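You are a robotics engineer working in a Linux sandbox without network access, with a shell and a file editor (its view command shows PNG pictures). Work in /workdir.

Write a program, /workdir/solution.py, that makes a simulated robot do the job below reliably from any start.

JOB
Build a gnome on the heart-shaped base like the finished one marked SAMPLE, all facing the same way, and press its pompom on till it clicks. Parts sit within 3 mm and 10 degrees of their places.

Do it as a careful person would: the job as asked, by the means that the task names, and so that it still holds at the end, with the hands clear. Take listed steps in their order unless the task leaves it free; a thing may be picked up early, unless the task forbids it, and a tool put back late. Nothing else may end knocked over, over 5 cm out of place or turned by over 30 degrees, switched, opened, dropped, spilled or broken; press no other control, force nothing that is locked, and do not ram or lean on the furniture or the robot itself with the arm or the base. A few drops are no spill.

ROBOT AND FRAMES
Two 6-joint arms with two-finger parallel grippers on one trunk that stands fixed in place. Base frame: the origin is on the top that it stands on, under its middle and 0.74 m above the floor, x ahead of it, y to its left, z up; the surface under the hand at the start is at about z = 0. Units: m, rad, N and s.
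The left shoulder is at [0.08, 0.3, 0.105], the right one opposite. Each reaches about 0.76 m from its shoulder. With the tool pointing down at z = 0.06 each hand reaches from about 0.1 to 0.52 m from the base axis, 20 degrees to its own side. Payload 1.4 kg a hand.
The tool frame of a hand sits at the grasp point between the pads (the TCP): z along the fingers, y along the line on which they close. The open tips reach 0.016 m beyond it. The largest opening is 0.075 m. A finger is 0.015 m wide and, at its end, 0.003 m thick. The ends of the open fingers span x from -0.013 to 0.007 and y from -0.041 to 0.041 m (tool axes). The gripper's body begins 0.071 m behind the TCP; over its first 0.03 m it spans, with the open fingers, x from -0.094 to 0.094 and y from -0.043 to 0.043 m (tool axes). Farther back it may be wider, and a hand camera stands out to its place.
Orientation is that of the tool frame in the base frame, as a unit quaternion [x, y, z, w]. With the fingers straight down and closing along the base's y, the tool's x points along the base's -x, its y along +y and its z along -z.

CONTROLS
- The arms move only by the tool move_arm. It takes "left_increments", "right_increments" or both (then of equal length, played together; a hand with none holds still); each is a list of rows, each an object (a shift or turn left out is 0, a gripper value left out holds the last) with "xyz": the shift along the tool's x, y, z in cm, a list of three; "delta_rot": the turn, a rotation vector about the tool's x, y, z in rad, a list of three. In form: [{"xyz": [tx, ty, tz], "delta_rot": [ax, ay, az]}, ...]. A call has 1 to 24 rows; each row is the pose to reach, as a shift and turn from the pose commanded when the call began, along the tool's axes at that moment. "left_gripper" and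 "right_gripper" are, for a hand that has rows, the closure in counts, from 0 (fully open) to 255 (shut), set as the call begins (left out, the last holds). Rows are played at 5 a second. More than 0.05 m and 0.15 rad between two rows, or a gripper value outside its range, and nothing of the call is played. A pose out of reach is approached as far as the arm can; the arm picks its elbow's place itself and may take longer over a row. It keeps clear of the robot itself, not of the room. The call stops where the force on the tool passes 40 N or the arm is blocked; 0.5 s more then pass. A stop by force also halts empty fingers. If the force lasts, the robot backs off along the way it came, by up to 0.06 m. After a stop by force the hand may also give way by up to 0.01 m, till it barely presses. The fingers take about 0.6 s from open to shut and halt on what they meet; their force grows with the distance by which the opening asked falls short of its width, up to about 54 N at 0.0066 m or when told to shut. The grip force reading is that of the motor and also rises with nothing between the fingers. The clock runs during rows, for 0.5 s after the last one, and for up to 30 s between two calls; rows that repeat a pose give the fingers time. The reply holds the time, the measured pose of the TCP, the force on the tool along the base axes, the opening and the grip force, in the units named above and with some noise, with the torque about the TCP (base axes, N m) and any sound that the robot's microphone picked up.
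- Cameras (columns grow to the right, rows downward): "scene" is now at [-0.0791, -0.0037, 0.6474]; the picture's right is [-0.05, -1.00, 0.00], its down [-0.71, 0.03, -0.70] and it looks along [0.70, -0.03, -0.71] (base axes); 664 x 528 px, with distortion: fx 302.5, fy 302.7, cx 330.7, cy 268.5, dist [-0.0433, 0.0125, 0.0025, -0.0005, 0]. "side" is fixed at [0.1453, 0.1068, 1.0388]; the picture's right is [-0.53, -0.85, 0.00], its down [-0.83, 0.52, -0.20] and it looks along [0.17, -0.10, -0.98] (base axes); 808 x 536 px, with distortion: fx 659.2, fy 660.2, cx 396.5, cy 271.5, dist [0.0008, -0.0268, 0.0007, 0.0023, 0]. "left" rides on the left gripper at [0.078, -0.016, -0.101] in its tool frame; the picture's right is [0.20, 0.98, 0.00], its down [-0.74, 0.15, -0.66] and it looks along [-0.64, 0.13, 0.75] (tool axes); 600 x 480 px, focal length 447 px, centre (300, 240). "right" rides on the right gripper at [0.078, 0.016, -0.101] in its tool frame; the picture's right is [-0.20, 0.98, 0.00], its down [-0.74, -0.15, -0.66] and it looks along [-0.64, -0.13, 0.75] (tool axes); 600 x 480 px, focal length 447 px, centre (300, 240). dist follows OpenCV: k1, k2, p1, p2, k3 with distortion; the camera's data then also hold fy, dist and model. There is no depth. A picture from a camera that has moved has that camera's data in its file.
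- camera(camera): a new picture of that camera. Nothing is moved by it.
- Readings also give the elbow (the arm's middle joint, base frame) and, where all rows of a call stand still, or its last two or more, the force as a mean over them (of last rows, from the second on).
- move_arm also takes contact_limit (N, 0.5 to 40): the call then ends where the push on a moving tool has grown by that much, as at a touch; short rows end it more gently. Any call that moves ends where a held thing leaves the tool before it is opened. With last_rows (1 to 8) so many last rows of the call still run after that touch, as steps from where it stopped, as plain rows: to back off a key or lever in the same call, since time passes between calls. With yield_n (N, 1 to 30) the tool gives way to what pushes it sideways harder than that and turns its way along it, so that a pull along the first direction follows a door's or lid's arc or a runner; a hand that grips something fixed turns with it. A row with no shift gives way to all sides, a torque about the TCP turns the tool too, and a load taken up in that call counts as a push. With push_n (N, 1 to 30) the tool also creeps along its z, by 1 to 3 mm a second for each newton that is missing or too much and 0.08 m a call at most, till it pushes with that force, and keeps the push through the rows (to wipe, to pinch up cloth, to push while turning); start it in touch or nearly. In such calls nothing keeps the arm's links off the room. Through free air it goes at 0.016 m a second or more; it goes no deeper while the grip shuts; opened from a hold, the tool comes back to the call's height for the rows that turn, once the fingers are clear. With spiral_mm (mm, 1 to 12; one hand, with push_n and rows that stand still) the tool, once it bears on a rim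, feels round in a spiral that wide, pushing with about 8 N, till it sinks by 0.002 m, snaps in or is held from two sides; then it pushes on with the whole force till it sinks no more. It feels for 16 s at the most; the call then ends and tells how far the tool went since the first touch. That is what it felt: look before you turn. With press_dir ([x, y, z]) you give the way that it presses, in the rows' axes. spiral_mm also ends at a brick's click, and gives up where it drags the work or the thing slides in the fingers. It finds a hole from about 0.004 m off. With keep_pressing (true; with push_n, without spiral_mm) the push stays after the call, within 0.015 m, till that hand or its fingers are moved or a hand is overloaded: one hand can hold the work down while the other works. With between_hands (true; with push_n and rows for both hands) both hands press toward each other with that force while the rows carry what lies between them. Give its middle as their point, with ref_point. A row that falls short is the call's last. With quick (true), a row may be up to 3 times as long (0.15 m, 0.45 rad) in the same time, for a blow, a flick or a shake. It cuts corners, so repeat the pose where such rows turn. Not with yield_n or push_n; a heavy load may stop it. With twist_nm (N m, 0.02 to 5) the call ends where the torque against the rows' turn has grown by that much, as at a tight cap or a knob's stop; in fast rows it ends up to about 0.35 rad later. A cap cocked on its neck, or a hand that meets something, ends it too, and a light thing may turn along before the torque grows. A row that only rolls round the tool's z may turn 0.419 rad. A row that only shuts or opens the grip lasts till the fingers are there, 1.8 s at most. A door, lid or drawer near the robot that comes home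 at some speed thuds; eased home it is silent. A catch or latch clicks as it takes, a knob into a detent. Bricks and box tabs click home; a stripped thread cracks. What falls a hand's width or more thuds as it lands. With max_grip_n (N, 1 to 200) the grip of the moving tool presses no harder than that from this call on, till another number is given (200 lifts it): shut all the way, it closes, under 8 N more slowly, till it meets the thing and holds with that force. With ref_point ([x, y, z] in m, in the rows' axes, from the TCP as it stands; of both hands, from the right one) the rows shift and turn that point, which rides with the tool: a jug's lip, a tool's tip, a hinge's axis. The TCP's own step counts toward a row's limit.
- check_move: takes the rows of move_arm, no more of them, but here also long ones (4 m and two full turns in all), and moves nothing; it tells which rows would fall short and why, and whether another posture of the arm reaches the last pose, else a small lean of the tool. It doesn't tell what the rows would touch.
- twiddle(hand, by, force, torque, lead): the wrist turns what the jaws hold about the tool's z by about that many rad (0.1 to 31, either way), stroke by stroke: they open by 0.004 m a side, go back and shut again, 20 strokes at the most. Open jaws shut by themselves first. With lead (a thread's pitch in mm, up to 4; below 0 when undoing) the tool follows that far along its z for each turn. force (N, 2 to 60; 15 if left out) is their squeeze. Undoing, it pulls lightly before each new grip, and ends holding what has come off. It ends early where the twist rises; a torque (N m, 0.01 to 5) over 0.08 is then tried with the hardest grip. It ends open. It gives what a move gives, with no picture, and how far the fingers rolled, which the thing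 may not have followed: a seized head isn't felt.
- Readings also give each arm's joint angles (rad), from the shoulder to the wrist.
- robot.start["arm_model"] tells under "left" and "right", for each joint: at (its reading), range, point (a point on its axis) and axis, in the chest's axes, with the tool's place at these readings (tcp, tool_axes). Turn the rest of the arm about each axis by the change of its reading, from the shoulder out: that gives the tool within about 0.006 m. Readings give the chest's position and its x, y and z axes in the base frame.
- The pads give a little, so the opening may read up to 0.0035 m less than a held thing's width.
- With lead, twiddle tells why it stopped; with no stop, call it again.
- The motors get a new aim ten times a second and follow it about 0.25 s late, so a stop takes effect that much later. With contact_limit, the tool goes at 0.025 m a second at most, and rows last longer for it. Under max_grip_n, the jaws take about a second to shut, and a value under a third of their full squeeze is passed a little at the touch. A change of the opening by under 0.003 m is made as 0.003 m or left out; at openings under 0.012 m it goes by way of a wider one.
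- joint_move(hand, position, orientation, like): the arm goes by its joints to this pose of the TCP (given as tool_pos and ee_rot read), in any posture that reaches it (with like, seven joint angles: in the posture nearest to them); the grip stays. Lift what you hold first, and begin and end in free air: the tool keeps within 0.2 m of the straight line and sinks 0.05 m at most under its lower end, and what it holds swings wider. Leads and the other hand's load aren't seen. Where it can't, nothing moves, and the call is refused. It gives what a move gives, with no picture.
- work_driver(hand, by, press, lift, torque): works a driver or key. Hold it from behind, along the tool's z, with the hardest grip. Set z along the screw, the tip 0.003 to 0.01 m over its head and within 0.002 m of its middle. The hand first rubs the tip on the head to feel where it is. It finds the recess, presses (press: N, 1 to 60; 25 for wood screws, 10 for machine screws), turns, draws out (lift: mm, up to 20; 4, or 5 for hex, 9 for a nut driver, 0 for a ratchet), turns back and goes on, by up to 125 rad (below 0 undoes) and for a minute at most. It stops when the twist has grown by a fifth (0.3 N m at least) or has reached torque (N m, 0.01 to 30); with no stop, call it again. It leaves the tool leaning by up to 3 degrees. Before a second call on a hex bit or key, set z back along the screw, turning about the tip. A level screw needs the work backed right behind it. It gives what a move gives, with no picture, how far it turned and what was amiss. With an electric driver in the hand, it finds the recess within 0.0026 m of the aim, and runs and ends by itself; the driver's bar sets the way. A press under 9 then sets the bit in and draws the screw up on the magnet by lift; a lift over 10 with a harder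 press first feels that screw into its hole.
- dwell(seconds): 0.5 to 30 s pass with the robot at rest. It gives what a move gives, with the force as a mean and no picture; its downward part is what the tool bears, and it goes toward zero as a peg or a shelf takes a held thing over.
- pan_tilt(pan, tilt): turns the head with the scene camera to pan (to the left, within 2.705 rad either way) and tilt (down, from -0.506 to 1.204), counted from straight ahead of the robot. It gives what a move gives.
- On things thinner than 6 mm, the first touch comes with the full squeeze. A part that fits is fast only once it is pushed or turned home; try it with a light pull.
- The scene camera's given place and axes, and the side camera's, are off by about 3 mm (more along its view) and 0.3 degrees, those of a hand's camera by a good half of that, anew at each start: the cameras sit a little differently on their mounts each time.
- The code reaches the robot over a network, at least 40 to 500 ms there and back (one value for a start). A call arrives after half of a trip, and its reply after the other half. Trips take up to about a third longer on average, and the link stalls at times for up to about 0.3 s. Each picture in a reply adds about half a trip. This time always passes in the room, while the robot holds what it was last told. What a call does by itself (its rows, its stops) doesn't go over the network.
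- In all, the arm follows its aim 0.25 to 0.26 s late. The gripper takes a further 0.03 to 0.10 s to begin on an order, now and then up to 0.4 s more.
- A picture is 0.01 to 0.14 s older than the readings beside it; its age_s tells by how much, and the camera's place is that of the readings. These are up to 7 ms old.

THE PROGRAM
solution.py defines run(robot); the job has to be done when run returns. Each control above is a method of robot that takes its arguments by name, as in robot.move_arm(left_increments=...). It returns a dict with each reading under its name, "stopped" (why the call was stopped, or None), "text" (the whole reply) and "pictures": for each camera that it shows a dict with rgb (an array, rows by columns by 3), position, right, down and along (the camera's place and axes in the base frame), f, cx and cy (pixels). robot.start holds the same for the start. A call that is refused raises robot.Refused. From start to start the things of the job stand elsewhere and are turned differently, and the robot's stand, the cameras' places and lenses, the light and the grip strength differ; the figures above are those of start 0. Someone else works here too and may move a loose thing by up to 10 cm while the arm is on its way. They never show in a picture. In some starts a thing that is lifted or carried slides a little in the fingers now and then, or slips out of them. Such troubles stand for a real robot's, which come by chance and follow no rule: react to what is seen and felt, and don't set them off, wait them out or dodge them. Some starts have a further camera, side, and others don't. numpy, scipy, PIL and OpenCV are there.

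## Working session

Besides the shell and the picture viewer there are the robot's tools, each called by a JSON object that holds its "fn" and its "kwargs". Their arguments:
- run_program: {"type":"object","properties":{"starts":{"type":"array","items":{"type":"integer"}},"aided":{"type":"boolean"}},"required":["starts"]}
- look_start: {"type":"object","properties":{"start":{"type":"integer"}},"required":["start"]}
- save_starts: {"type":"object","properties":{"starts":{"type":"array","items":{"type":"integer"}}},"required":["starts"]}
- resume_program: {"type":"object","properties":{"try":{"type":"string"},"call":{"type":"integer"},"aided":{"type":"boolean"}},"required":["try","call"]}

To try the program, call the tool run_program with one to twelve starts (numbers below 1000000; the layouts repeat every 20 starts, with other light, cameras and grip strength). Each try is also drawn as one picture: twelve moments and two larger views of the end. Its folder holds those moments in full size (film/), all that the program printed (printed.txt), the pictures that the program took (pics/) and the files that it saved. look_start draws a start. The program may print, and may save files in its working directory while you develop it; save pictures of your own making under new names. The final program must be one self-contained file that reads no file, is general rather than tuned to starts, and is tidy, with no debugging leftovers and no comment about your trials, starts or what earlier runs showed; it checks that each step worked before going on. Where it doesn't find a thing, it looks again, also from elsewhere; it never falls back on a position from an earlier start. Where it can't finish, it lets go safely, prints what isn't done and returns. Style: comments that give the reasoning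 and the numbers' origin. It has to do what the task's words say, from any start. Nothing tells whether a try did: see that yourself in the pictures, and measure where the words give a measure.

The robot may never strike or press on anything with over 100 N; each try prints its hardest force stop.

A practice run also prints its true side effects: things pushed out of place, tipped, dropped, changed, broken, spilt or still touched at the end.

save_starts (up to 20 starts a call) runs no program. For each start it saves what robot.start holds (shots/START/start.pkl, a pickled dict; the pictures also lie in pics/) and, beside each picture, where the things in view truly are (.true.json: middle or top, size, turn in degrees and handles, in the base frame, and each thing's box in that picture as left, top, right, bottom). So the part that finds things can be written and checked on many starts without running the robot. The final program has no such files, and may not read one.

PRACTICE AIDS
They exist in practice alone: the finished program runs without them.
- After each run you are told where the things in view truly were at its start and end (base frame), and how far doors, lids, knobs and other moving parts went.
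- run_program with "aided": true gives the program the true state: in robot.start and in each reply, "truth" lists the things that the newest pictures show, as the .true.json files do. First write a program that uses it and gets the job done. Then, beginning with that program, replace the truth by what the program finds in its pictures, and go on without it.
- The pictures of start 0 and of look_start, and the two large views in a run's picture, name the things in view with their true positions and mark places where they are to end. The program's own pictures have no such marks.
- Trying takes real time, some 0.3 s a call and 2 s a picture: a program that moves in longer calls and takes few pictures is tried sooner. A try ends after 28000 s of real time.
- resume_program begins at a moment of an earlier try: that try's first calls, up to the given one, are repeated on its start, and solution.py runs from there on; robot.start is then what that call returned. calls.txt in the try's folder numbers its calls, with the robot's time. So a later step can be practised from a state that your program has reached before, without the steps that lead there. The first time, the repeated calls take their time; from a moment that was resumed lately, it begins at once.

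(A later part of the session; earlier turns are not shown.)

```bash
cd /workdir; ls; ls src dev; wc -l src/*; ls runs | tail -5
```

```text
dev
pics
runs
shots
solution.py
src
start0
v
dev:
cal.pkl
cams.pkl
crop.py
e1.py
e10.py
e2.py
e3.py
e4.py
e5.py
e6.py
e7.py
e8.py
e9.py
hook.py
kin0.py
lib0.py
m1.py
m2.py
mk.py
mont.py
off.py
ov.py
par_left.pkl
par_right.pkl
reach.py
s_a.py
s_on.py
shape.py
shape2.py
sheet.py
t1.py
t10.py
t11.py
t12.py
t13.py
t14.py
t15.py
t16.py
t17.py
t18.py
t19.py
t2.py
t20.py
t21.py
t22.py
t23.py
t24.py
t25.py
t3.py
t4.py
t5.py
t6.py
t7.py
t8.py
t9.py
tab.py
vis0.py

src:
10_geometry.py
20_kinematics.py
30_solids.py
40_models.py
50_edges.py
55_belief.py
60_search.py
70_room.py
75_arms.py
80_plans.py
85_builder.py
  105 src/10_geometry.py
   86 src/20_kinematics.py
  100 src/30_solids.py
   98 src/40_models.py
  199 src/50_edges.py
  214 src/55_belief.py
  124 src/60_search.py
  134 src/70_room.py
   99 src/75_arms.py
  159 src/80_plans.py
  264 src/85_builder.py
 1582 total
013_start0
014_start0
015_start0
016_start0
017_start0
```

```bash
cd /workdir; cat src/10_geometry.py src/20_kinematics.py src/30_solids.py src/40_models.py
```

```text
from collections import namedtuple
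from copy import copy
from functools import lru_cache
from itertools import product

import cv2
import numpy as np
from scipy.sparse.csgraph import dijkstra
from scipy.spatial import ConvexHull
from scipy.spatial.distance import cdist
from scipy.spatial.transform import Rotation

MM = 0.001
DEG = np.pi / 180
UP = np.array([0.0, 0.0, 1.0])


# ---------------------------------------------------------------- poses
# A pose is a 4 x 4 matrix. A twist is a shift of its origin and a turn about
# that origin, six numbers along the axes of the frame that the pose is given in.

def rot(v):
    return cv2.Rodrigues(np.array(v, float))[0]


def turn_of(R):
    return Rotation.from_matrix(R).as_rotvec()


def rot_x(a):
    c, s = np.cos(a), np.sin(a)
    return np.array([[1, 0, 0], [0, c, -s], [0, s, c]])


def rot_y(a):
    c, s = np.cos(a), np.sin(a)
    return np.array([[c, 0, s], [0, 1, 0], [-s, 0, c]])


def rot_z(a):
    c, s = np.cos(a), np.sin(a)
    return np.array([[c, -s, 0], [s, c, 0], [0, 0, 1]])


def pose(R=np.eye(3), p=(0, 0, 0)):
    T = np.eye(4)
    T[:3, :3], T[:3, 3] = R, p
    return T


def standing(x, y, z, yaw=0.0):
    return pose(rot_z(yaw), (x, y, z))


def inv(T):
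    return pose(T[:3, :3].T, -T[:3, :3].T @ T[:3, 3])


def put(T, points):
    return np.asarray(points) @ T[:3, :3].T + T[:3, 3]


def shifted(T, shift):
    return pose(T[:3, :3], T[:3, 3] + shift)


def nudged(T, twist):
    return pose(rot(twist[3:]) @ T[:3, :3], T[:3, 3] + twist[:3])


def twist_to(T, start):
    return np.r_[T[:3, 3] - start[:3, 3], turn_of(T[:3, :3] @ start[:3, :3].T)]


def carry(arm):
    """Matrix that takes a twist to a point lying `arm` from its origin."""
    M = np.eye(6)
    M[:3, 3:] = np.cross(np.eye(3), arm).T
    return M


def both(R):
    return np.kron(np.eye(2), R)


def yaw_of(T):
    return np.arctan2(T[1, 0] - T[0, 1], T[0, 0] + T[1, 1])


def tilt_of(T):
    return np.arccos(np.clip(T[2, 2], -1, 1))


def wrap(a, period=2 * np.pi):
    return (a + period / 2) % period - period / 2


def norm(v, axis=None):
    return np.linalg.norm(v, axis=axis)


def unit(v):
    return v / (norm(v) + 1e-12)


# ---------------------------------------------------------------- arm kinematics
# Lengths and ranges are those of the robot's arm_model, read with the upper
# arm upright and the tool pointing down. Its third joint is a dummy and left out.

SIDE = {"left": 1, "right": -1}
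OTHER = {"left": "right", "right": "left"}
JOINT_MIN = np.array([-2.583, -1.535, 0.035, -1.535, 0.035, -2.059])
JOINT_MAX = np.array([3.019, 2.059, 3.054, 1.535, 3.106, 2.059])
SHOULDER = np.array([0.02, 0, 0.105])
UPPER_ARM = 0.264
FOREARM = np.array([0.245, 0, 0.06])
WRIST_DROP = 0.074
WRIST_TO_TCP = np.array([0.044, 0, 0.1663])
TOOL_DOWN = np.diag([-1.0, 1, -1])


def arm_foot(hand):
    return np.array([0.06, 0.3 * SIDE[hand], 0])


def attitude(azimuth, pitch):
    """Tool axes with the jaws closing level, the fingers leaning out of the vertical by `pitch`."""
    return rot_z(azimuth) @ rot_y(-pitch) @ TOOL_DOWN


def linkage(hand, q):
    """Tool pose, and a point on and the direction of each joint's axis."""
    s = SIDE[hand]
    plane = rot_z(-s * q[0])
    fore = q[1] + q[2] - np.pi / 2
    link = plane @ rot_y(fore + q[3] - np.pi / 2)
    shoulder = arm_foot(hand) + plane @ SHOULDER
    elbow = shoulder + plane @ rot_y(q[1])[:, 2] * UPPER_ARM
    wrist = elbow + plane @ rot_y(fore) @ FOREARM
    centre = wrist - link[:, 2] * WRIST_DROP
    flange = link @ rot_x(s * (q[4] - np.pi / 2))
    R = flange @ rot_z(s * q[5]) @ TOOL_DOWN
    points = np.array([arm_foot(hand), shoulder, elbow, wrist, centre, centre])
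    axes = np.array([-s * UP, plane[:, 1], plane[:, 1], plane[:, 1], s * link[:, 0], s * flange[:, 2]])
    return pose(R, centre + R @ WRIST_TO_TCP), points, axes


def forward(hand, q):
    return linkage(hand, q)[0]


def jacobian(hand, q):
    T, points, axes = linkage(hand, q)
    return np.vstack([np.cross(axes, T[:3, 3] - points).T, axes.T])


def inverse(hand, T, margin=None):
    """Elbow-up joint angles; with a margin, None unless all of them keep it to their limits."""
    s = SIDE[hand]
    centre = T[:3, 3] - T[:3, :3] @ WRIST_TO_TCP - arm_foot(hand)
    azimuth = np.arctan2(centre[1], centre[0])
    M = rot_z(-azimuth) @ T[:3, :3] @ TOOL_DOWN
    pitch = np.arctan2(M[0, 2], M[2, 2])
    side, roll = -np.arcsin(np.clip(M[1, 2], -1, 1)), np.arctan2(M[1, 0], M[1, 1])
    x = np.hypot(centre[0], centre[1]) - SHOULDER[0] + WRIST_DROP * np.sin(pitch)
    z = centre[2] - SHOULDER[2] + WRIST_DROP * np.cos(pitch)
    reach, length = np.hypot(x, z), norm(FOREARM)
    # A nearly stretched elbow turns much for a small step of the tool.
    if margin is not None and not 0.12 < reach < UPPER_ARM + length - 0.003 - 0.1 * margin:
        return None
    cosine = (UPPER_ARM ** 2 + reach ** 2 - length ** 2) / (2 * UPPER_ARM * reach)
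    upper = np.arctan2(x, z) - np.arccos(np.clip(cosine, -1, 1))
    fore = (np.arctan2(x - UPPER_ARM * np.sin(upper), z - UPPER_ARM * np.cos(upper))
            - np.arctan2(FOREARM[0], FOREARM[2]))
    q = np.array([-s * azimuth, upper, fore - upper + np.pi / 2, pitch - fore + np.pi / 2,
                  s * side + np.pi / 2, s * roll])
    if margin is not None and (np.any(q < JOINT_MIN + margin) or np.any(q > JOINT_MAX - margin)):
        return None
    return q


def weight_levers(hand, q):
    """Lever of the weight that hangs beyond each joint; the links bend in proportion to it."""
    T, points, axes = linkage(hand, q)
    masses = np.array([points[2], points[3], points[4] + 0.06 * T[:3, 2]])
    levers = np.zeros(6)
    for joint, first in ((1, 0), (2, 1), (3, 2), (4, 2)):
        levers[joint] = -axes[joint] @ np.cross(masses[first:].mean(0) - points[joint], UP)
    return levers


# ---------------------------------------------------------------- shapes
# A model is a list of convex solids and flat marks. Both can tell which of
# their edges an eye sees, and a solid also which points it hides from that eye.

class Solid:
    def __init__(self, points, drawn=True, crease=25 * DEG):
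        points = np.asarray(points, float) * MM
        hull = ConvexHull(points)
        faces = hull.equations
        self.drawn = drawn
        self.planes = faces[np.unique(faces.round(5), axis=0, return_index=True)[1]]
        i, k = np.nonzero(hull.neighbors > np.arange(len(faces))[:, None])
        j = hull.neighbors[i, k]
        cosine = (faces[i, :3] * faces[j, :3]).sum(1)
        bent = cosine < 1 - 1e-7
        i, j, k = i[bent], j[bent], k[bent]
        self.a, self.b = points[hull.simplices[i, (k + 1) % 3]], points[hull.simplices[i, (k + 2) % 3]]
        self.normals = faces[i, :3], faces[j, :3]
        self.sharp = cosine[bent] < np.cos(crease)
        self.points = points[hull.vertices]
        self.middle = (points.min(0) + points.max(0)) / 2
        self.radius = norm(points - self.middle, 1).max()

    def edges(self, eye):
        one, two = (((eye - self.a) * n).sum(1) > 0 for n in self.normals)
        seen = (one ^ two) | (one & two & self.sharp)
        return self.a[seen], self.b[seen]

    def hides(self, points, eye, grow):
        way = eye - points
        t = np.clip(((self.middle - points) * way).sum(1) / (way * way).sum(1), 0, 1)
        hidden = norm(points + t[:, None] * way - self.middle, 1) < self.radius + grow
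        if hidden.any():
            height = points[hidden] @ self.planes[:, :3].T + self.planes[:, 3] - grow
            rate = way[hidden] @ self.planes[:, :3].T
            rate[abs(rate) < 1e-12] = 1e-12
            t = -height / rate
            hidden[hidden] = np.where(rate < 0, t, 0).max(1).clip(0) < np.where(rate > 0, t, 1).min(1)
        return hidden

    def distance(self, points):
        """A lower bound of each point's distance; it is exact opposite a face."""
        far = norm(points - self.middle, 1) - self.radius
        near = far < 0.08
        far[near] = np.maximum(far[near], (points[near] @ self.planes[:, :3].T + self.planes[:, 3]).max(1))
        return far


class Mark:
    """A closed line on an upward face: the rim of a hole or of a plate."""
    drawn = True

    def __init__(self, points):
        self.points = self.a = np.asarray(points, float) * MM
        self.b = np.roll(self.a, 1, 0)
        self.middle = (self.a.min(0) + self.a.max(0)) / 2

    def edges(self, eye):
        count = len(self.a) if unit(eye - self.middle)[2] > 0.1 else 0
        return self.a[:count], self.b[:count]

    def hides(self, points, eye, grow):
        return np.zeros(len(points), bool)


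def level(outline, z):
    return np.c_[outline, np.full(len(outline), z)]


def circle(radius, middle=(0, 0), corners=36):
    a = np.arange(corners) * 2 * np.pi / corners
    return np.c_[np.cos(a), np.sin(a)] * radius + middle


def rectangle(width, depth, middle=(0, 0)):
    return np.array([[1, 1], [-1, 1], [-1, -1], [1, -1]]) * [width / 2, depth / 2] + middle


def mirrored(half):
    half = np.asarray(half, float)
    return np.vstack([half, half[half[:, 0] > 0][::-1] * [-1, 1]])


def loft(sections, **options):
    return Solid(np.vstack([level(outline, z) for outline, z in sections]), **options)


def prism(outline, bottom, top, **options):
    return loft([(outline, bottom), (outline, top)], **options)


def lathe(profile, middle=(0, 0), **options):
    return loft([(circle(radius, middle), z) for radius, z in profile], **options)


def ball(radius, height, lowest=-88 * DEG):
    return lathe([(radius * np.cos(a), height + radius * np.sin(a))
                  for a in np.linspace(lowest, 88 * DEG, 17)], crease=90 * DEG)


# ---------------------------------------------------------------- the kit
# Millimetres, measured on close-ups of the parts. A model stands on its origin
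# and faces its -y. Solids that are not drawn only hide and obstruct.

HEART = np.array([[0, 40.3], [0.5, 42.1], [4.9, 49.4], [12.3, 59.7], [22.9, 69.9], [36.2, 76.8], [50.5, 78.4],
                  [63.9, 74.0], [75.0, 64.7], [82.5, 51.6], [85.0, 36.2], [82.3, 20.4], [75.0, 5.3], [63.9, -9.1],
                  [50.4, -22.7], [36.2, -36.0], [22.9, -48.7], [12.2, -60.3], [4.6, -69.8], [0, -75.7]])
POST, POST_TOP = (-14, 20), 128.3
SLOT = (52, 32)
NOSE_HOLE = (0, -33.5)
BALL_HEIGHT = {"nose": 16.0, "pompom": 11.5}


def plate(bottom):
    return [Mark(level(mirrored(HEART), bottom + 20))] + [
        prism(HEART * [side, 1], bottom, bottom + 20, drawn=False) for side in (1, -1)]


def slab(width, depth, height):
    return [Mark(level(rectangle(width, depth), height)), prism(rectangle(width, depth), 0, height, drawn=False)]


def square_hole(height):
    return Mark(level(rectangle(9.65, 9.65), height))


def toe(side):
    sole = circle(1, corners=24) * [12.4, 19.6] @ rot_z(side * 10.5 * DEG)[:2, :2].T
    return loft([(sole * size + [side * 15.5, -26.9], z) for size, z in
                 [(0.95, 0), (1, 5.6), (0.97, 8.5), (0.72, 11.5), (0.45, 13.2), (0.1, 14)]], crease=90 * DEG)


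def stake_half(side):
    return Solid([[side * x * 0.319, y, 77.6 + z * 0.310] for x, z in HEART for y in (-2.4, 2.4)], crease=50 * DEG)


MODELS = {
    "base": plate(0) + [Mark(level(rectangle(12.4, 4.7, SLOT), 20)),
                        loft([(rectangle(side, side, POST), z) for side, z in
                              [(8.95, 20), (8.95, POST_TOP - 1.9), (6.95, POST_TOP)]], crease=40 * DEG)],
    "sample": slab(190, 170, 30) + plate(30) + [
        lathe([(30, 50), (30, 140), (13, 242)], POST, drawn=False),
        prism(rectangle(56, 40, (-14, -10)), 50, 148, drawn=False),
        prism(rectangle(55, 6, SLOT), 50, 137, drawn=False)],
    "beard board": slab(190, 200, 15) + [lathe([(21.9, 15), (21.9, 68.8)], (-45, 60)),
                                         prism(rectangle(9, 9, (-45, 60)), 69, 80, drawn=False)],
    "hat board": slab(190, 200, 28),
    "shoes": [lathe([(20.1, 0), (20.1, 16)]), square_hole(16), toe(1), toe(-1)],
    "body": [lathe([(22.5, 0), (27.6, 5), (27.8, 11), (27.5, 20), (25.75, 32), (22.0, 55)], crease=40 * DEG),
             square_hole(55)],
    "beard": [lathe([(22.55, 0), (22.55, 12)]), square_hole(12),
              prism(mirrored([[20.1, -5], [19.1, -29.6], [8, -42.1]]), 0.5, 8.35),
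              Mark(level(circle(3.0, NOSE_HOLE, 16), 8.35)),
              Solid([[side * x, y, z] for side in (1, -1) for x, y, z in
                     [(22, -22, 0), (22, -22, -12), (18, -34, 0), (16, -34, -14), (6, -42, 0), (5, -42, -20),
                      (1, -36, -47), (8, -28, -25)]], drawn=False)],
    "nose": [ball(9.5, BALL_HEIGHT["nose"]), lathe([(2.25, 0), (2.25, 8)])],
    "stake": [stake_half(1), stake_half(-1), prism(rectangle(11.7, 3.5), 0, 66)],
    "hat": [lathe([(22.8, 0), (23.5, 3), (23.2, 7), (22.2, 13), (6.15, 84.1)], crease=40 * DEG),
            lathe([(2.8, 84.1), (2.8, 92.9), (1.8, 93.9)], crease=90 * DEG)],
    "pompom": [ball(12.46, BALL_HEIGHT["pompom"], -67 * DEG)],
}

# Where the kit keeps each part. This is only where to look first.
STOCK = {"shoes": ("beard board", (-45, -35, 15)), "body": ("beard board", (45, 50, 15)),
         "beard": ("beard board", (-45, 60, 69)), "nose": ("beard board", (45, -55, 7.2)),
         "stake": ("hat board", (-45, 75, 3)), "hat": ("hat board", (55, 55, 28)),
         "pompom": ("hat board", (-20, -42, 28))}
BOARD_HEIGHT = {"beard board": 15 * MM, "hat board": 28 * MM}

# Where each part ends, as on the sample.
SEAT = {"shoes": ("base", (*POST, 20)), "body": ("base", (*POST, 36)), "beard": ("base", (*POST, 91)),
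        "nose": ("beard", (*NOSE_HOLE, 1.3)), "stake": ("base", (*SLOT, 3)), "hat": ("base", (*POST, 103)),
        "pompom": ("hat", (0, 0, 85))}


def offset(millimetres):
    return pose(p=np.array(millimetres) * MM)


# ---------------------------------------------------------------- the hands
# Millimetres in the tool frame, measured with one hand's camera on the other hand.

# Sections of a finger: z, least and greatest x, and its inner and outer face beyond half the opening.
FINGER = np.array([[15, -5.06, 5.71, 0, 2.7], [2.4, -16.66, 5.93, 0, 4.84], [-11.66, -29.16, 5.77, 0.73, 7.44],
                   [-36, -52.2, 5.83, 2.5, 17.5], [-60, -90, 7, 2.5, 28]])
FULL_OPENING = 0.0751
HAND_BODY = [prism(rectangle(115, 130, (-37, 0)), -90, -58, drawn=False),
             lathe([(32, -200), (32, -90)], (-44, 0), drawn=False)]


@lru_cache(64)
def hand_model(opening):
    def section(side, z, low, high, inner, outer):
        return [[x, side * (opening / MM / 2 + y), z] for x in (low, high) for y in (inner, outer)]

    return HAND_BODY + [Solid(section(side, *FINGER[k]) + section(side, *FINGER[k + 1]), k < 2, 100 * DEG)
                        for k in range(4) for side in (1, -1)]
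```

```bash
cd /workdir; cat src/50_edges.py src/55_belief.py
```

```text
# ---------------------------------------------------------------- edges in pictures

class Picture:
    """A camera's picture without distortion, with its colour gradients."""

    def __init__(self, data):
        self.f = data["f"]
        self.centre = np.array([data["cx"], data["cy"]]) - 0.5
        self.rgb = np.ascontiguousarray(data["rgb"])
        if data.get("dist") is not None:
            lens, square = (np.array([[self.f, 0, self.centre[0]], [0, fy, self.centre[1]], [0, 0, 1]])
                            for fy in (data["fy"], self.f))
            self.rgb = cv2.undistort(self.rgb, lens, np.array(data["dist"]), None, square)
        self.size = np.array(self.rgb.shape[1::-1])
        u, _, v = np.linalg.svd(np.c_[data["right"], data["down"], data["along"]])
        self.told = pose(u @ v, data["position"])
        # The root brings out edges between dark things, such as shoes and fingers.
        smooth = cv2.GaussianBlur(np.sqrt(self.rgb.astype(np.float32) / 255 + 0.01), (0, 0), 0.7)
        self.gx = cv2.Sobel(smooth, -1, 1, 0, scale=1 / 8)
        self.gy = cv2.Sobel(smooth, -1, 0, 1, scale=1 / 8)
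        self._nearness = None

    def project(self, eye, points):
        local = (points - eye[:3, 3]) @ eye[:3, :3]
        return local[..., :2] / np.maximum(local[..., 2:], MM) * self.f + self.centre

    def inside(self, pixels, border=4):
        return np.all((pixels > border) & (pixels < self.size - 1 - border), -1)

    def slope(self, eye, points, normals):
        """Pixels that each point's image moves along its normal, per metre of each axis."""
        local = (points - eye[:3, 3]) @ eye[:3, :3]
        along = -(normals * local[:, :2]).sum(1) / local[:, 2]
        return np.c_[normals, along] * (self.f / local[:, 2:]) @ eye[:3, :3].T

    def nearness(self):
        """For 12 directions, a map that falls from 1 with the distance to an edge facing that way."""
        if self._nearness is None:
            xx, yy, xy = ((a * b).sum(2) for a, b in ((self.gx, self.gx), (self.gy, self.gy), (self.gx, self.gy)))
            angle, strength = 0.5 * np.arctan2(2 * xy, xx - yy), np.sqrt(np.hypot(xx - yy, 2 * xy))
            y, x = np.indices(angle.shape, np.float32)
            ridge = strength > 0.012
            for sign in (1, -1):
                ridge &= strength >= cv2.remap(strength, x + sign * np.cos(angle), y + sign * np.sin(angle),
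                                               cv2.INTER_LINEAR)
            self._nearness = np.array([
                np.exp(-cv2.distanceTransform(np.uint8(~ridge | (abs(np.cos(angle - k * np.pi / 12)) < 0.955)),
                                              cv2.DIST_L2, 3).clip(0, 60) / 2.5) for k in range(12)])
        return self._nearness

    def slide(self, pixels, normals, reach):
        """Mean nearness of an outline to edges, for every shift up to `reach` pixels."""
        facing = np.round(np.arctan2(normals[:, 1], normals[:, 0]) * 12 / np.pi).astype(int) % 12
        # Beyond the border the outline gets what it would get by chance.
        padded = {k: np.pad(self.nearness()[k], reach, constant_values=0.2) for k in set(facing)}
        width = 2 * reach + 1
        total = np.zeros((width, width), np.float32)
        for (u, v), k in zip(np.round(pixels).astype(int), facing):
            total += padded[k][v:v + width, u:u + width]
        return total / len(pixels)

    def probe(self, pixels, normals, spread):
        """Offset along each normal to the likeliest edge within `spread` pixels, and trust in it (0 to 1)."""
        reach = np.ceil(2.5 * spread + 1)
        steps = np.arange(-reach, reach + 0.1, 0.5)
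        tangents = normals @ [[0, -1], [1, 0]]
        gx = gy = 0
        for aside in (-1.5, 0, 1.5):
            grid = np.float32((pixels + aside * tangents)[:, None] + steps[:, None] * normals[:, None])
            gx = gx + cv2.remap(self.gx, grid, None, cv2.INTER_LINEAR) / 3
            gy = gy + cv2.remap(self.gy, grid, None, cv2.INTER_LINEAR) / 3
        across, along = (norm(gx * d[:, 0, None, None] + gy * d[:, 1, None, None], 2) for d in (normals, tangents))
        before, peak, after = across[:, :-2], across[:, 1:-1], across[:, 2:]
        is_edge = (peak > before) & (peak >= after) & (along[:, 1:-1] < 0.5 * peak)
        offset = is_edge * (steps[1:-1] + 0.25 * (after - before) / np.maximum(2 * peak - before - after, 1e-9))
        # 0.015 a pixel is some three times the gradient of the cameras' grain.
        trust = (is_edge * peak ** 2 / (peak ** 2 + 0.015 ** 2) * np.sqrt(peak / (across.max(1)[:, None] + 1e-9))
                 * np.exp(-0.5 * (offset / spread) ** 2))
        best = np.arange(len(pixels)), trust.argmax(1)
        return offset[best], trust[best]


def hidden(points, eye, screens):
    """Which points the screens, each (model, pose, margin), hide from the eye."""
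    covered = np.zeros(len(points), bool)
    for model, T, margin in screens:
        back = inv(T)
        local, local_eye = put(back, points), put(back, eye[:3, 3])
        for piece in model:
            covered |= piece.hides(local, local_eye, margin)
    return covered


def outline(picture, eye, model, T, screens=(), spacing=3.0):
    """Points on the visible edges of a model: in the room, in the picture, and their outward normals there."""
    local_eye = put(inv(T), eye[:3, 3])
    found = [np.zeros((0, 10))]
    for index, piece in enumerate(model):
        a, b = piece.edges(local_eye) if piece.drawn else ((), ())
        if len(a):
            lengths = norm(picture.project(eye, put(T, a)) - picture.project(eye, put(T, b)), 1).clip(0, 1500)
            ends = np.cumsum(lengths)
            marks = np.arange(spacing / 2, ends[-1], spacing)
            k = np.searchsorted(ends, marks)
            way = (b - a)[k]
            found.append(np.c_[a[k] + way * ((ends[k] - marks) / lengths[k])[:, None], way / norm(way, 1)[:, None],
                               np.tile(piece.middle, (len(k), 1)), np.full(len(k), index)])
    found = np.vstack(found)
    points = put(T, found[:, :3])
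    found = found[picture.inside(picture.project(eye, points)) & ((points - eye[:3, 3]) @ eye[:3, 2] > 0.02)]
    covered = hidden(put(T, found[:, :3]), eye, screens)
    # Seams between solids are no edges; marks lie on a solid and are lifted clear of it for this test.
    is_mark = np.array([isinstance(piece, Mark) for piece in model])[found[:, 9].astype(int)]
    lifted = found[:, :3] + np.outer(is_mark, 0.3 * MM * UP)
    for index, piece in enumerate(model):
        covered |= piece.hides(lifted, local_eye, 0.1 * MM) & (found[:, 9] != index)
    found = found[~covered]
    pixels, ahead, middles = (picture.project(eye, put(T, p))
                              for p in (found[:, :3], found[:, :3] + 0.1 * MM * found[:, 3:6], found[:, 6:9]))
    normals = (ahead - pixels) @ [[0, 1], [-1, 0]]
    normals /= norm(normals, 1)[:, None] + 1e-12
    normals[(normals * (pixels - middles)).sum(1) < 0] *= -1
    return put(T, found[:, :3]), pixels, normals, found[:, 9].astype(int)


class Match:
    """Fit of a model's outline to a picture, given the covariance `doubt` of its twist from T.

    It yields the twist, its quality (mean trust in the outline's points: about 0.8 where
    the thing is, 0.3 anywhere else) and what the picture alone tells, as normal equations.
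    """

    def __init__(self, picture, eye, model, T, doubt, screens=()):
        self.picture, self.eye, self.model, self.T, self.doubt, self.screens = picture, eye, model, T, doubt, screens
        self.twist, self.quality, self.count, self.surprise = np.zeros(6), 0.0, 0, 0.0
        points, pixels, normals, rates = self.trace(self.twist)
        self.in_view = len(points) >= 12
        if self.in_view:
            spread = np.sqrt((rates @ doubt * rates).sum(1).max())
            guesses = [np.zeros(6)] + (self.guesses(points, normals, rates) if spread > 1.5 else [])
            self.twist = max((self.refine(guess, (2.5, 1.7)) for guess in guesses), key=lambda fit: fit[0])[1]
            self.twist = self.refine(self.twist, (1.4, 1.1, 1.0))[1]

    def trace(self, twist):
        T = nudged(self.T, twist)
        size = max(norm(piece.points - piece.middle, 1).max() for piece in self.model)
        spacing = np.clip(size * self.picture.f / norm(T[:3, 3] - self.eye[:3, 3]) / 20, 1.5, 5)
        points, pixels, normals, _ = outline(self.picture, self.eye, self.model, T, self.screens, spacing)
        slope = self.picture.slope(self.eye, points, normals)
        return points, pixels, normals, np.c_[slope, np.cross(points - T[:3, 3], slope)]

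    def guesses(self, points, normals, rates):
        """The few best twists of a coarse search: slides across the picture, at several turns and distances."""
        picture, eye, middle = self.picture, self.eye, points.mean(0)
        slope = picture.slope(eye, np.array([middle, middle]), np.eye(2))
        drift = np.c_[slope, np.cross(middle - self.T[:3, 3], slope)]
        scatter = drift @ self.doubt @ drift.T + 0.5 * np.eye(2)
        weight = np.linalg.inv(scatter)
        follow = self.doubt @ drift.T @ weight
        variances, ways = np.linalg.eigh(self.doubt - follow @ drift @ self.doubt)
        root = ways * np.sqrt(variances.clip(0))
        _, sizes, modes = np.linalg.svd(rates @ root / np.sqrt(len(rates)), full_matrices=False)
        # Steps of 2.5 pixels along the two modes that deform the outline most, out to 2.5 sigma.
        steps = [np.arange(-n, n + 1) * 2.5 / max(n, 1) for n in np.minimum(sizes[:2], (7, 2)).astype(int)]
        reach = int(min(3 * np.sqrt(scatter.diagonal().max()) + 2, 110))
        shifts = np.indices((2 * reach + 1,) * 2)[::-1].reshape(2, -1).T - reach
        penalty = (shifts @ weight * shifts).sum(1)
        found = []
        for amounts in product(*steps):
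            twist = root @ modes[:2].T @ amounts
            pixels = picture.project(eye, put(nudged(self.T, twist) @ inv(self.T), points))
            inside = picture.inside(pixels)
            if inside.sum() >= 8:
                score = picture.slide(pixels[inside], normals[inside], reach).ravel()
                score = score - 0.008 * (penalty + np.dot(amounts, amounts))
                found.append((score.max(), twist + follow @ shifts[score.argmax()]))
        return [twist for _, twist in sorted(found, key=lambda guess: -guess[0])[:3]]

    def refine(self, twist, spreads):
        for spread in spreads:
            points, pixels, normals, rates = self.trace(twist)
            self.count = len(points)
            if self.count < 12:
                self.quality = 0.0
                return -np.inf, twist
            offsets, trust = self.picture.probe(pixels, normals, spread)
            self.quality = trust.mean()
            weights = trust / max(1, 0.7 * spread) ** 2
            offsets = offsets + rates @ twist
            # Blur and shading move all edges outward or inward alike, by some 0.3 pixels: that is left free.
            common, total = weights @ rates, weights.sum() + 1 / 0.3 ** 2
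            self.information = rates.T @ (rates * weights[:, None]) - np.outer(common, common) / total
            self.evidence = rates.T @ (weights * offsets) - common * (weights @ offsets) / total
            pull = np.linalg.solve(np.eye(6) + self.information @ self.doubt, self.evidence)
            twist = self.doubt @ pull
            self.surprise = pull @ twist
        return self.quality - 0.004 * self.surprise, twist


# ---------------------------------------------------------------- belief

def sigmas(shift, turn):
    """Six standard deviations of a twist from millimetres and degrees, one or three of each."""
    return np.r_[np.broadcast_to(shift, 3) * MM, np.broadcast_to(turn, 3) * DEG]


def read_pose(reply, hand):
    return pose(Rotation.from_quat(reply[hand + "_ee_rot"]).as_matrix(), reply[hand + "_tool_pos"])


class Belief:
    """One Kalman filter over the errors of both arms, the cameras' mounts and the poses of all things.

    The readings are millimetres and degrees off, while the fits have play of under a millimetre.
    Every picture ties its camera to what it shows, so that the filter learns the arms as they work.
    Cameras and things are frames that hang on a parent: the room (None), a hand or another thing.
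    """

    # What the model of an arm leaves unexplained; it changes gradually with the posture.
    WOBBLE = sigmas((0.35, 0.35, 0.5), 0.09)

    def __init__(self, start):
        self.P, self.slot, self.terms, self.parent, self.local = np.zeros((0, 0)), {}, {}, {}, {}
        self.q, self.opening, self.slack, self.mount = {}, {}, {}, {}
        for hand in SIDE:
            # Six offsets of the joints, the sag of the four loaded ones, and the backlash of the first.
            self.add_terms(hand, np.r_[np.array([1.5, 1.5, 1.5, 2, 2, 4]) * DEG, [0.07] * 4, 0.07 * DEG])
            self.terms[hand][10] = 0.14 * DEG
            self.add_terms(hand + " foot", sigmas((4, 4, 1.5), (0.6, 0.7, 0.01)))
            self.add_terms(hand + " wobble", self.WOBBLE)
            self.q[hand], self.slack[hand] = inverse(hand, read_pose(start, hand)), 0.0
            self.opening[hand] = start[hand + "_gripper_width"]
            self.mount[hand] = inv(read_pose(start, hand)) @ Picture(start["pictures"][hand]).told
            self.place(hand + " camera", hand, self.mount[hand], sigmas(2, 0.2))
            self.place(hand + " fingers", hand, pose(), sigmas(0.05, 0.02))

    def reserve(self, name, sigma):
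        if name not in self.slot:
            self.slot[name] = slice(len(self.P), len(self.P) + len(sigma))
            self.P = np.pad(self.P, (0, len(sigma)))
        own = self.slot[name]
        self.P[own, :] = self.P[:, own] = 0
        self.P[own, own] = np.diag(sigma ** 2)

    def add_terms(self, name, sigma):
        self.reserve(name, sigma)
        self.terms[name] = np.zeros(len(sigma))

    def place(self, name, parent, local, sigma):
        self.reserve(name, sigma)
        self.parent[name], self.local[name] = parent, local

    def loosen(self, name, sigma):
        """Allow that a frame has moved by this much, along its parent's axes."""
        self.P[self.slot[name], self.slot[name]] += np.diag(sigma ** 2)

    def family(self, name):
        """A frame and all things that hang on it."""
        return [name] + [kin for child in self.things() if self.parent[child] == name for kin in self.family(child)]

    def supposing(self, poses={}, postures={}):
        """A belief for planning, with things put elsewhere in the room or arms in other postures."""
        other = copy(self)
        other.local, other.q = {**self.local, **poses}, {**self.q, **postures}
        other.parent = {**self.parent, **dict.fromkeys(poses)}
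        return other

    def things(self):
        return [name for name in MODELS if name in self.local]

    def root(self, name):
        """The hand that carries a frame, or None."""
        return name if name is None or name in SIDE else self.root(self.parent[name])

    def moved(self, hand, postures):
        """Take an arm's way to a new reading."""
        way = np.diff(np.vstack([self.q[hand], postures]), axis=0)
        # The first link trails its motor by the gear's backlash, which some 4 mrad take up.
        for step in way[:, 0]:
            self.slack[hand] = np.clip(self.slack[hand] - step / 0.002, -1, 1)
        own, length = self.slot[hand + " wobble"], norm(way, 1).sum()
        kept = np.exp(-length / 0.8) * (1 - min(0.15, length / 0.04))
        self.P[own, :] *= kept
        self.P[:, own] *= kept
        self.terms[hand + " wobble"] *= kept
        self.loosen(hand + " wobble", self.WOBBLE * np.sqrt(1 - kept ** 2))
        self.q[hand] = postures[-1]

    def joint_rates(self, hand, q):
        return np.c_[np.eye(6), np.diag(weight_levers(hand, q))[:, 1:5], self.slack[hand] * np.eye(6)[0]]

    def foot_rates(self, hand, q):
        return carry(forward(hand, q)[:3, 3] - arm_foot(hand))

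    def stray(self, hand, q):
        return self.foot_rates(hand, q) @ self.terms[hand + " foot"] + self.terms[hand + " wobble"]

    def tool_at(self, hand, q):
        """Where the tool truly is when the joints read q."""
        return nudged(forward(hand, q + self.joint_rates(hand, q) @ self.terms[hand]), self.stray(hand, q))

    def joints_for(self, hand, T, margin=None):
        """What the joints read when the tool truly is at T."""
        q = inverse(hand, T)
        for _ in range(2):
            true = inverse(hand, nudged(T, -self.stray(hand, q)), margin)
            if true is None:
                return None
            q = true - self.joint_rates(hand, q) @ self.terms[hand]
        within = margin is None or (np.all(q > JOINT_MIN + margin) and np.all(q < JOINT_MAX - margin))
        return q if within else None

    def pose(self, name):
        if name is None:
            return pose()
        if name in SIDE:
            return self.tool_at(name, self.q[name])
        return self.pose(self.parent[name]) @ self.local[name]

    def rates(self, name):
        """How a frame's twist in the room depends on the errors."""
        J = np.zeros((6, len(self.P)))
        if name in SIDE:
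            J[:, self.slot[name]] = jacobian(name, self.q[name]) @ self.joint_rates(name, self.q[name])
            J[:, self.slot[name + " foot"]] = self.foot_rates(name, self.q[name])
            J[:, self.slot[name + " wobble"]] = np.eye(6)
        elif name is not None:
            R = self.pose(self.parent[name])[:3, :3]
            J = carry(R @ self.local[name][:3, 3]) @ self.rates(self.parent[name])
            J[:, self.slot[name]] += both(R)
        return J

    def rates_from(self, name, other):
        """The same for a frame's twist as another frame sees it, still along the room's axes."""
        return self.rates(name) - carry(self.pose(name)[:3, 3] - self.pose(other)[:3, 3]) @ self.rates(other)

    def doubt(self, name, other):
        H = self.rates_from(name, other)
        return H @ self.P @ H.T

    def sight(self, name, camera, T, sigma):
        """Put a thing where a camera shows it: it shares that camera's errors, besides its own `sigma`."""
        self.place(name, camera, inv(self.pose(camera)) @ T, np.zeros(6))
        self.hang(name, None)
        # It stands on something level, so an error of the camera moves it along the line of sight instead.
        ray = T[:3, 3] - self.pose(camera)[:3, 3]
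        change = np.eye(len(self.P))
        change[self.slot[name], self.slot[name]] = np.diag([1, 1, 1, 0, 0, 1.0])
        change[self.slot[name], self.slot[name].start + 2] -= np.r_[ray / ray[2], 0, 0, 0]
        self.P = change @ self.P @ change.T
        self.loosen(name, sigma)

    def stand(self, name, height, sigma):
        """Let a thing in the room come to stand upright on something level, give or take `sigma`."""
        T, own = self.pose(name), self.slot[name]
        self.local[name] = standing(T[0, 3], T[1, 3], height, yaw_of(T))
        known = slice(own.start + 2, own.start + 5)
        self.P[known, :] = self.P[:, known] = 0
        self.loosen(name, sigma)

    def hang(self, name, parent):
        """Give a frame another parent without moving it."""
        change = np.eye(len(self.P))
        change[self.slot[name]] = both(self.pose(parent)[:3, :3].T) @ self.rates_from(name, parent)
        self.P = change @ self.P @ change.T
        self.parent[name], self.local[name] = parent, inv(self.pose(parent)) @ self.pose(name)

    def absorb(self, name, camera, match):
        # However many points a fit has, models and lens leave it some 0.2 pixels and 0.15 degrees off.
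        distance = norm(self.pose(name)[:3, 3] - self.pose(camera)[:3, 3])
        floor = np.diag(sigmas(0.2 * distance / match.picture.f / MM, 0.15) ** 2)
        H = self.rates_from(name, camera)
        PH = self.P @ H.T
        gain = PH @ np.linalg.inv(np.eye(6) + match.information @ (H @ PH + floor))
        step = gain @ match.evidence
        self.P -= gain @ match.information @ PH.T
        self.P = (self.P + self.P.T) / 2
        for key in self.terms:
            self.terms[key] += step[self.slot[key]]
        for key in self.local:
            self.local[key] = nudged(self.local[key], step[self.slot[key]])

    def model(self, name):
        return MODELS[name] if name in MODELS else hand_model(round(self.opening[name.split()[0]], 4))

    def screens(self, but=None):
        """All that may hide something. An edge close beside a finger is left out too, lest it be mistaken."""
        return ([(MODELS[name], self.pose(name), 0.2 * MM) for name in self.things() if name != but]
                + [(self.model(name), self.pose(name), 1.2 * MM)
                   for name in ("left fingers", "right fingers") if name != but])

    def see(self, picture, camera, name, moved_by=None):
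        """Fit a frame's model to a picture and learn from it: True, False, or None where it is out of view.

        If it does not fit where it should be, it may have moved by the standard deviations `moved_by`.
        """
        given = picture, self.pose(camera), self.model(name), self.pose(name)
        doubt, screens = self.doubt(name, camera), self.screens(name)
        match = Match(*given, doubt, screens)
        if not match.in_view:
            return None
        if moved_by is not None and (match.quality < 0.62 or match.surprise > 14):
            axes = both(self.pose(self.parent[name])[:3, :3])
            wider = Match(*given, doubt + axes @ np.diag(moved_by ** 2) @ axes.T, screens)
            if wider.quality > max(0.5, match.quality + (0.1 if match.surprise < 14 else -0.01)):
                self.loosen(name, moved_by)
                match = wider
        if match.quality < 0.45 or match.surprise > 30:
            return False
        self.absorb(name, camera, match)
        return True
```

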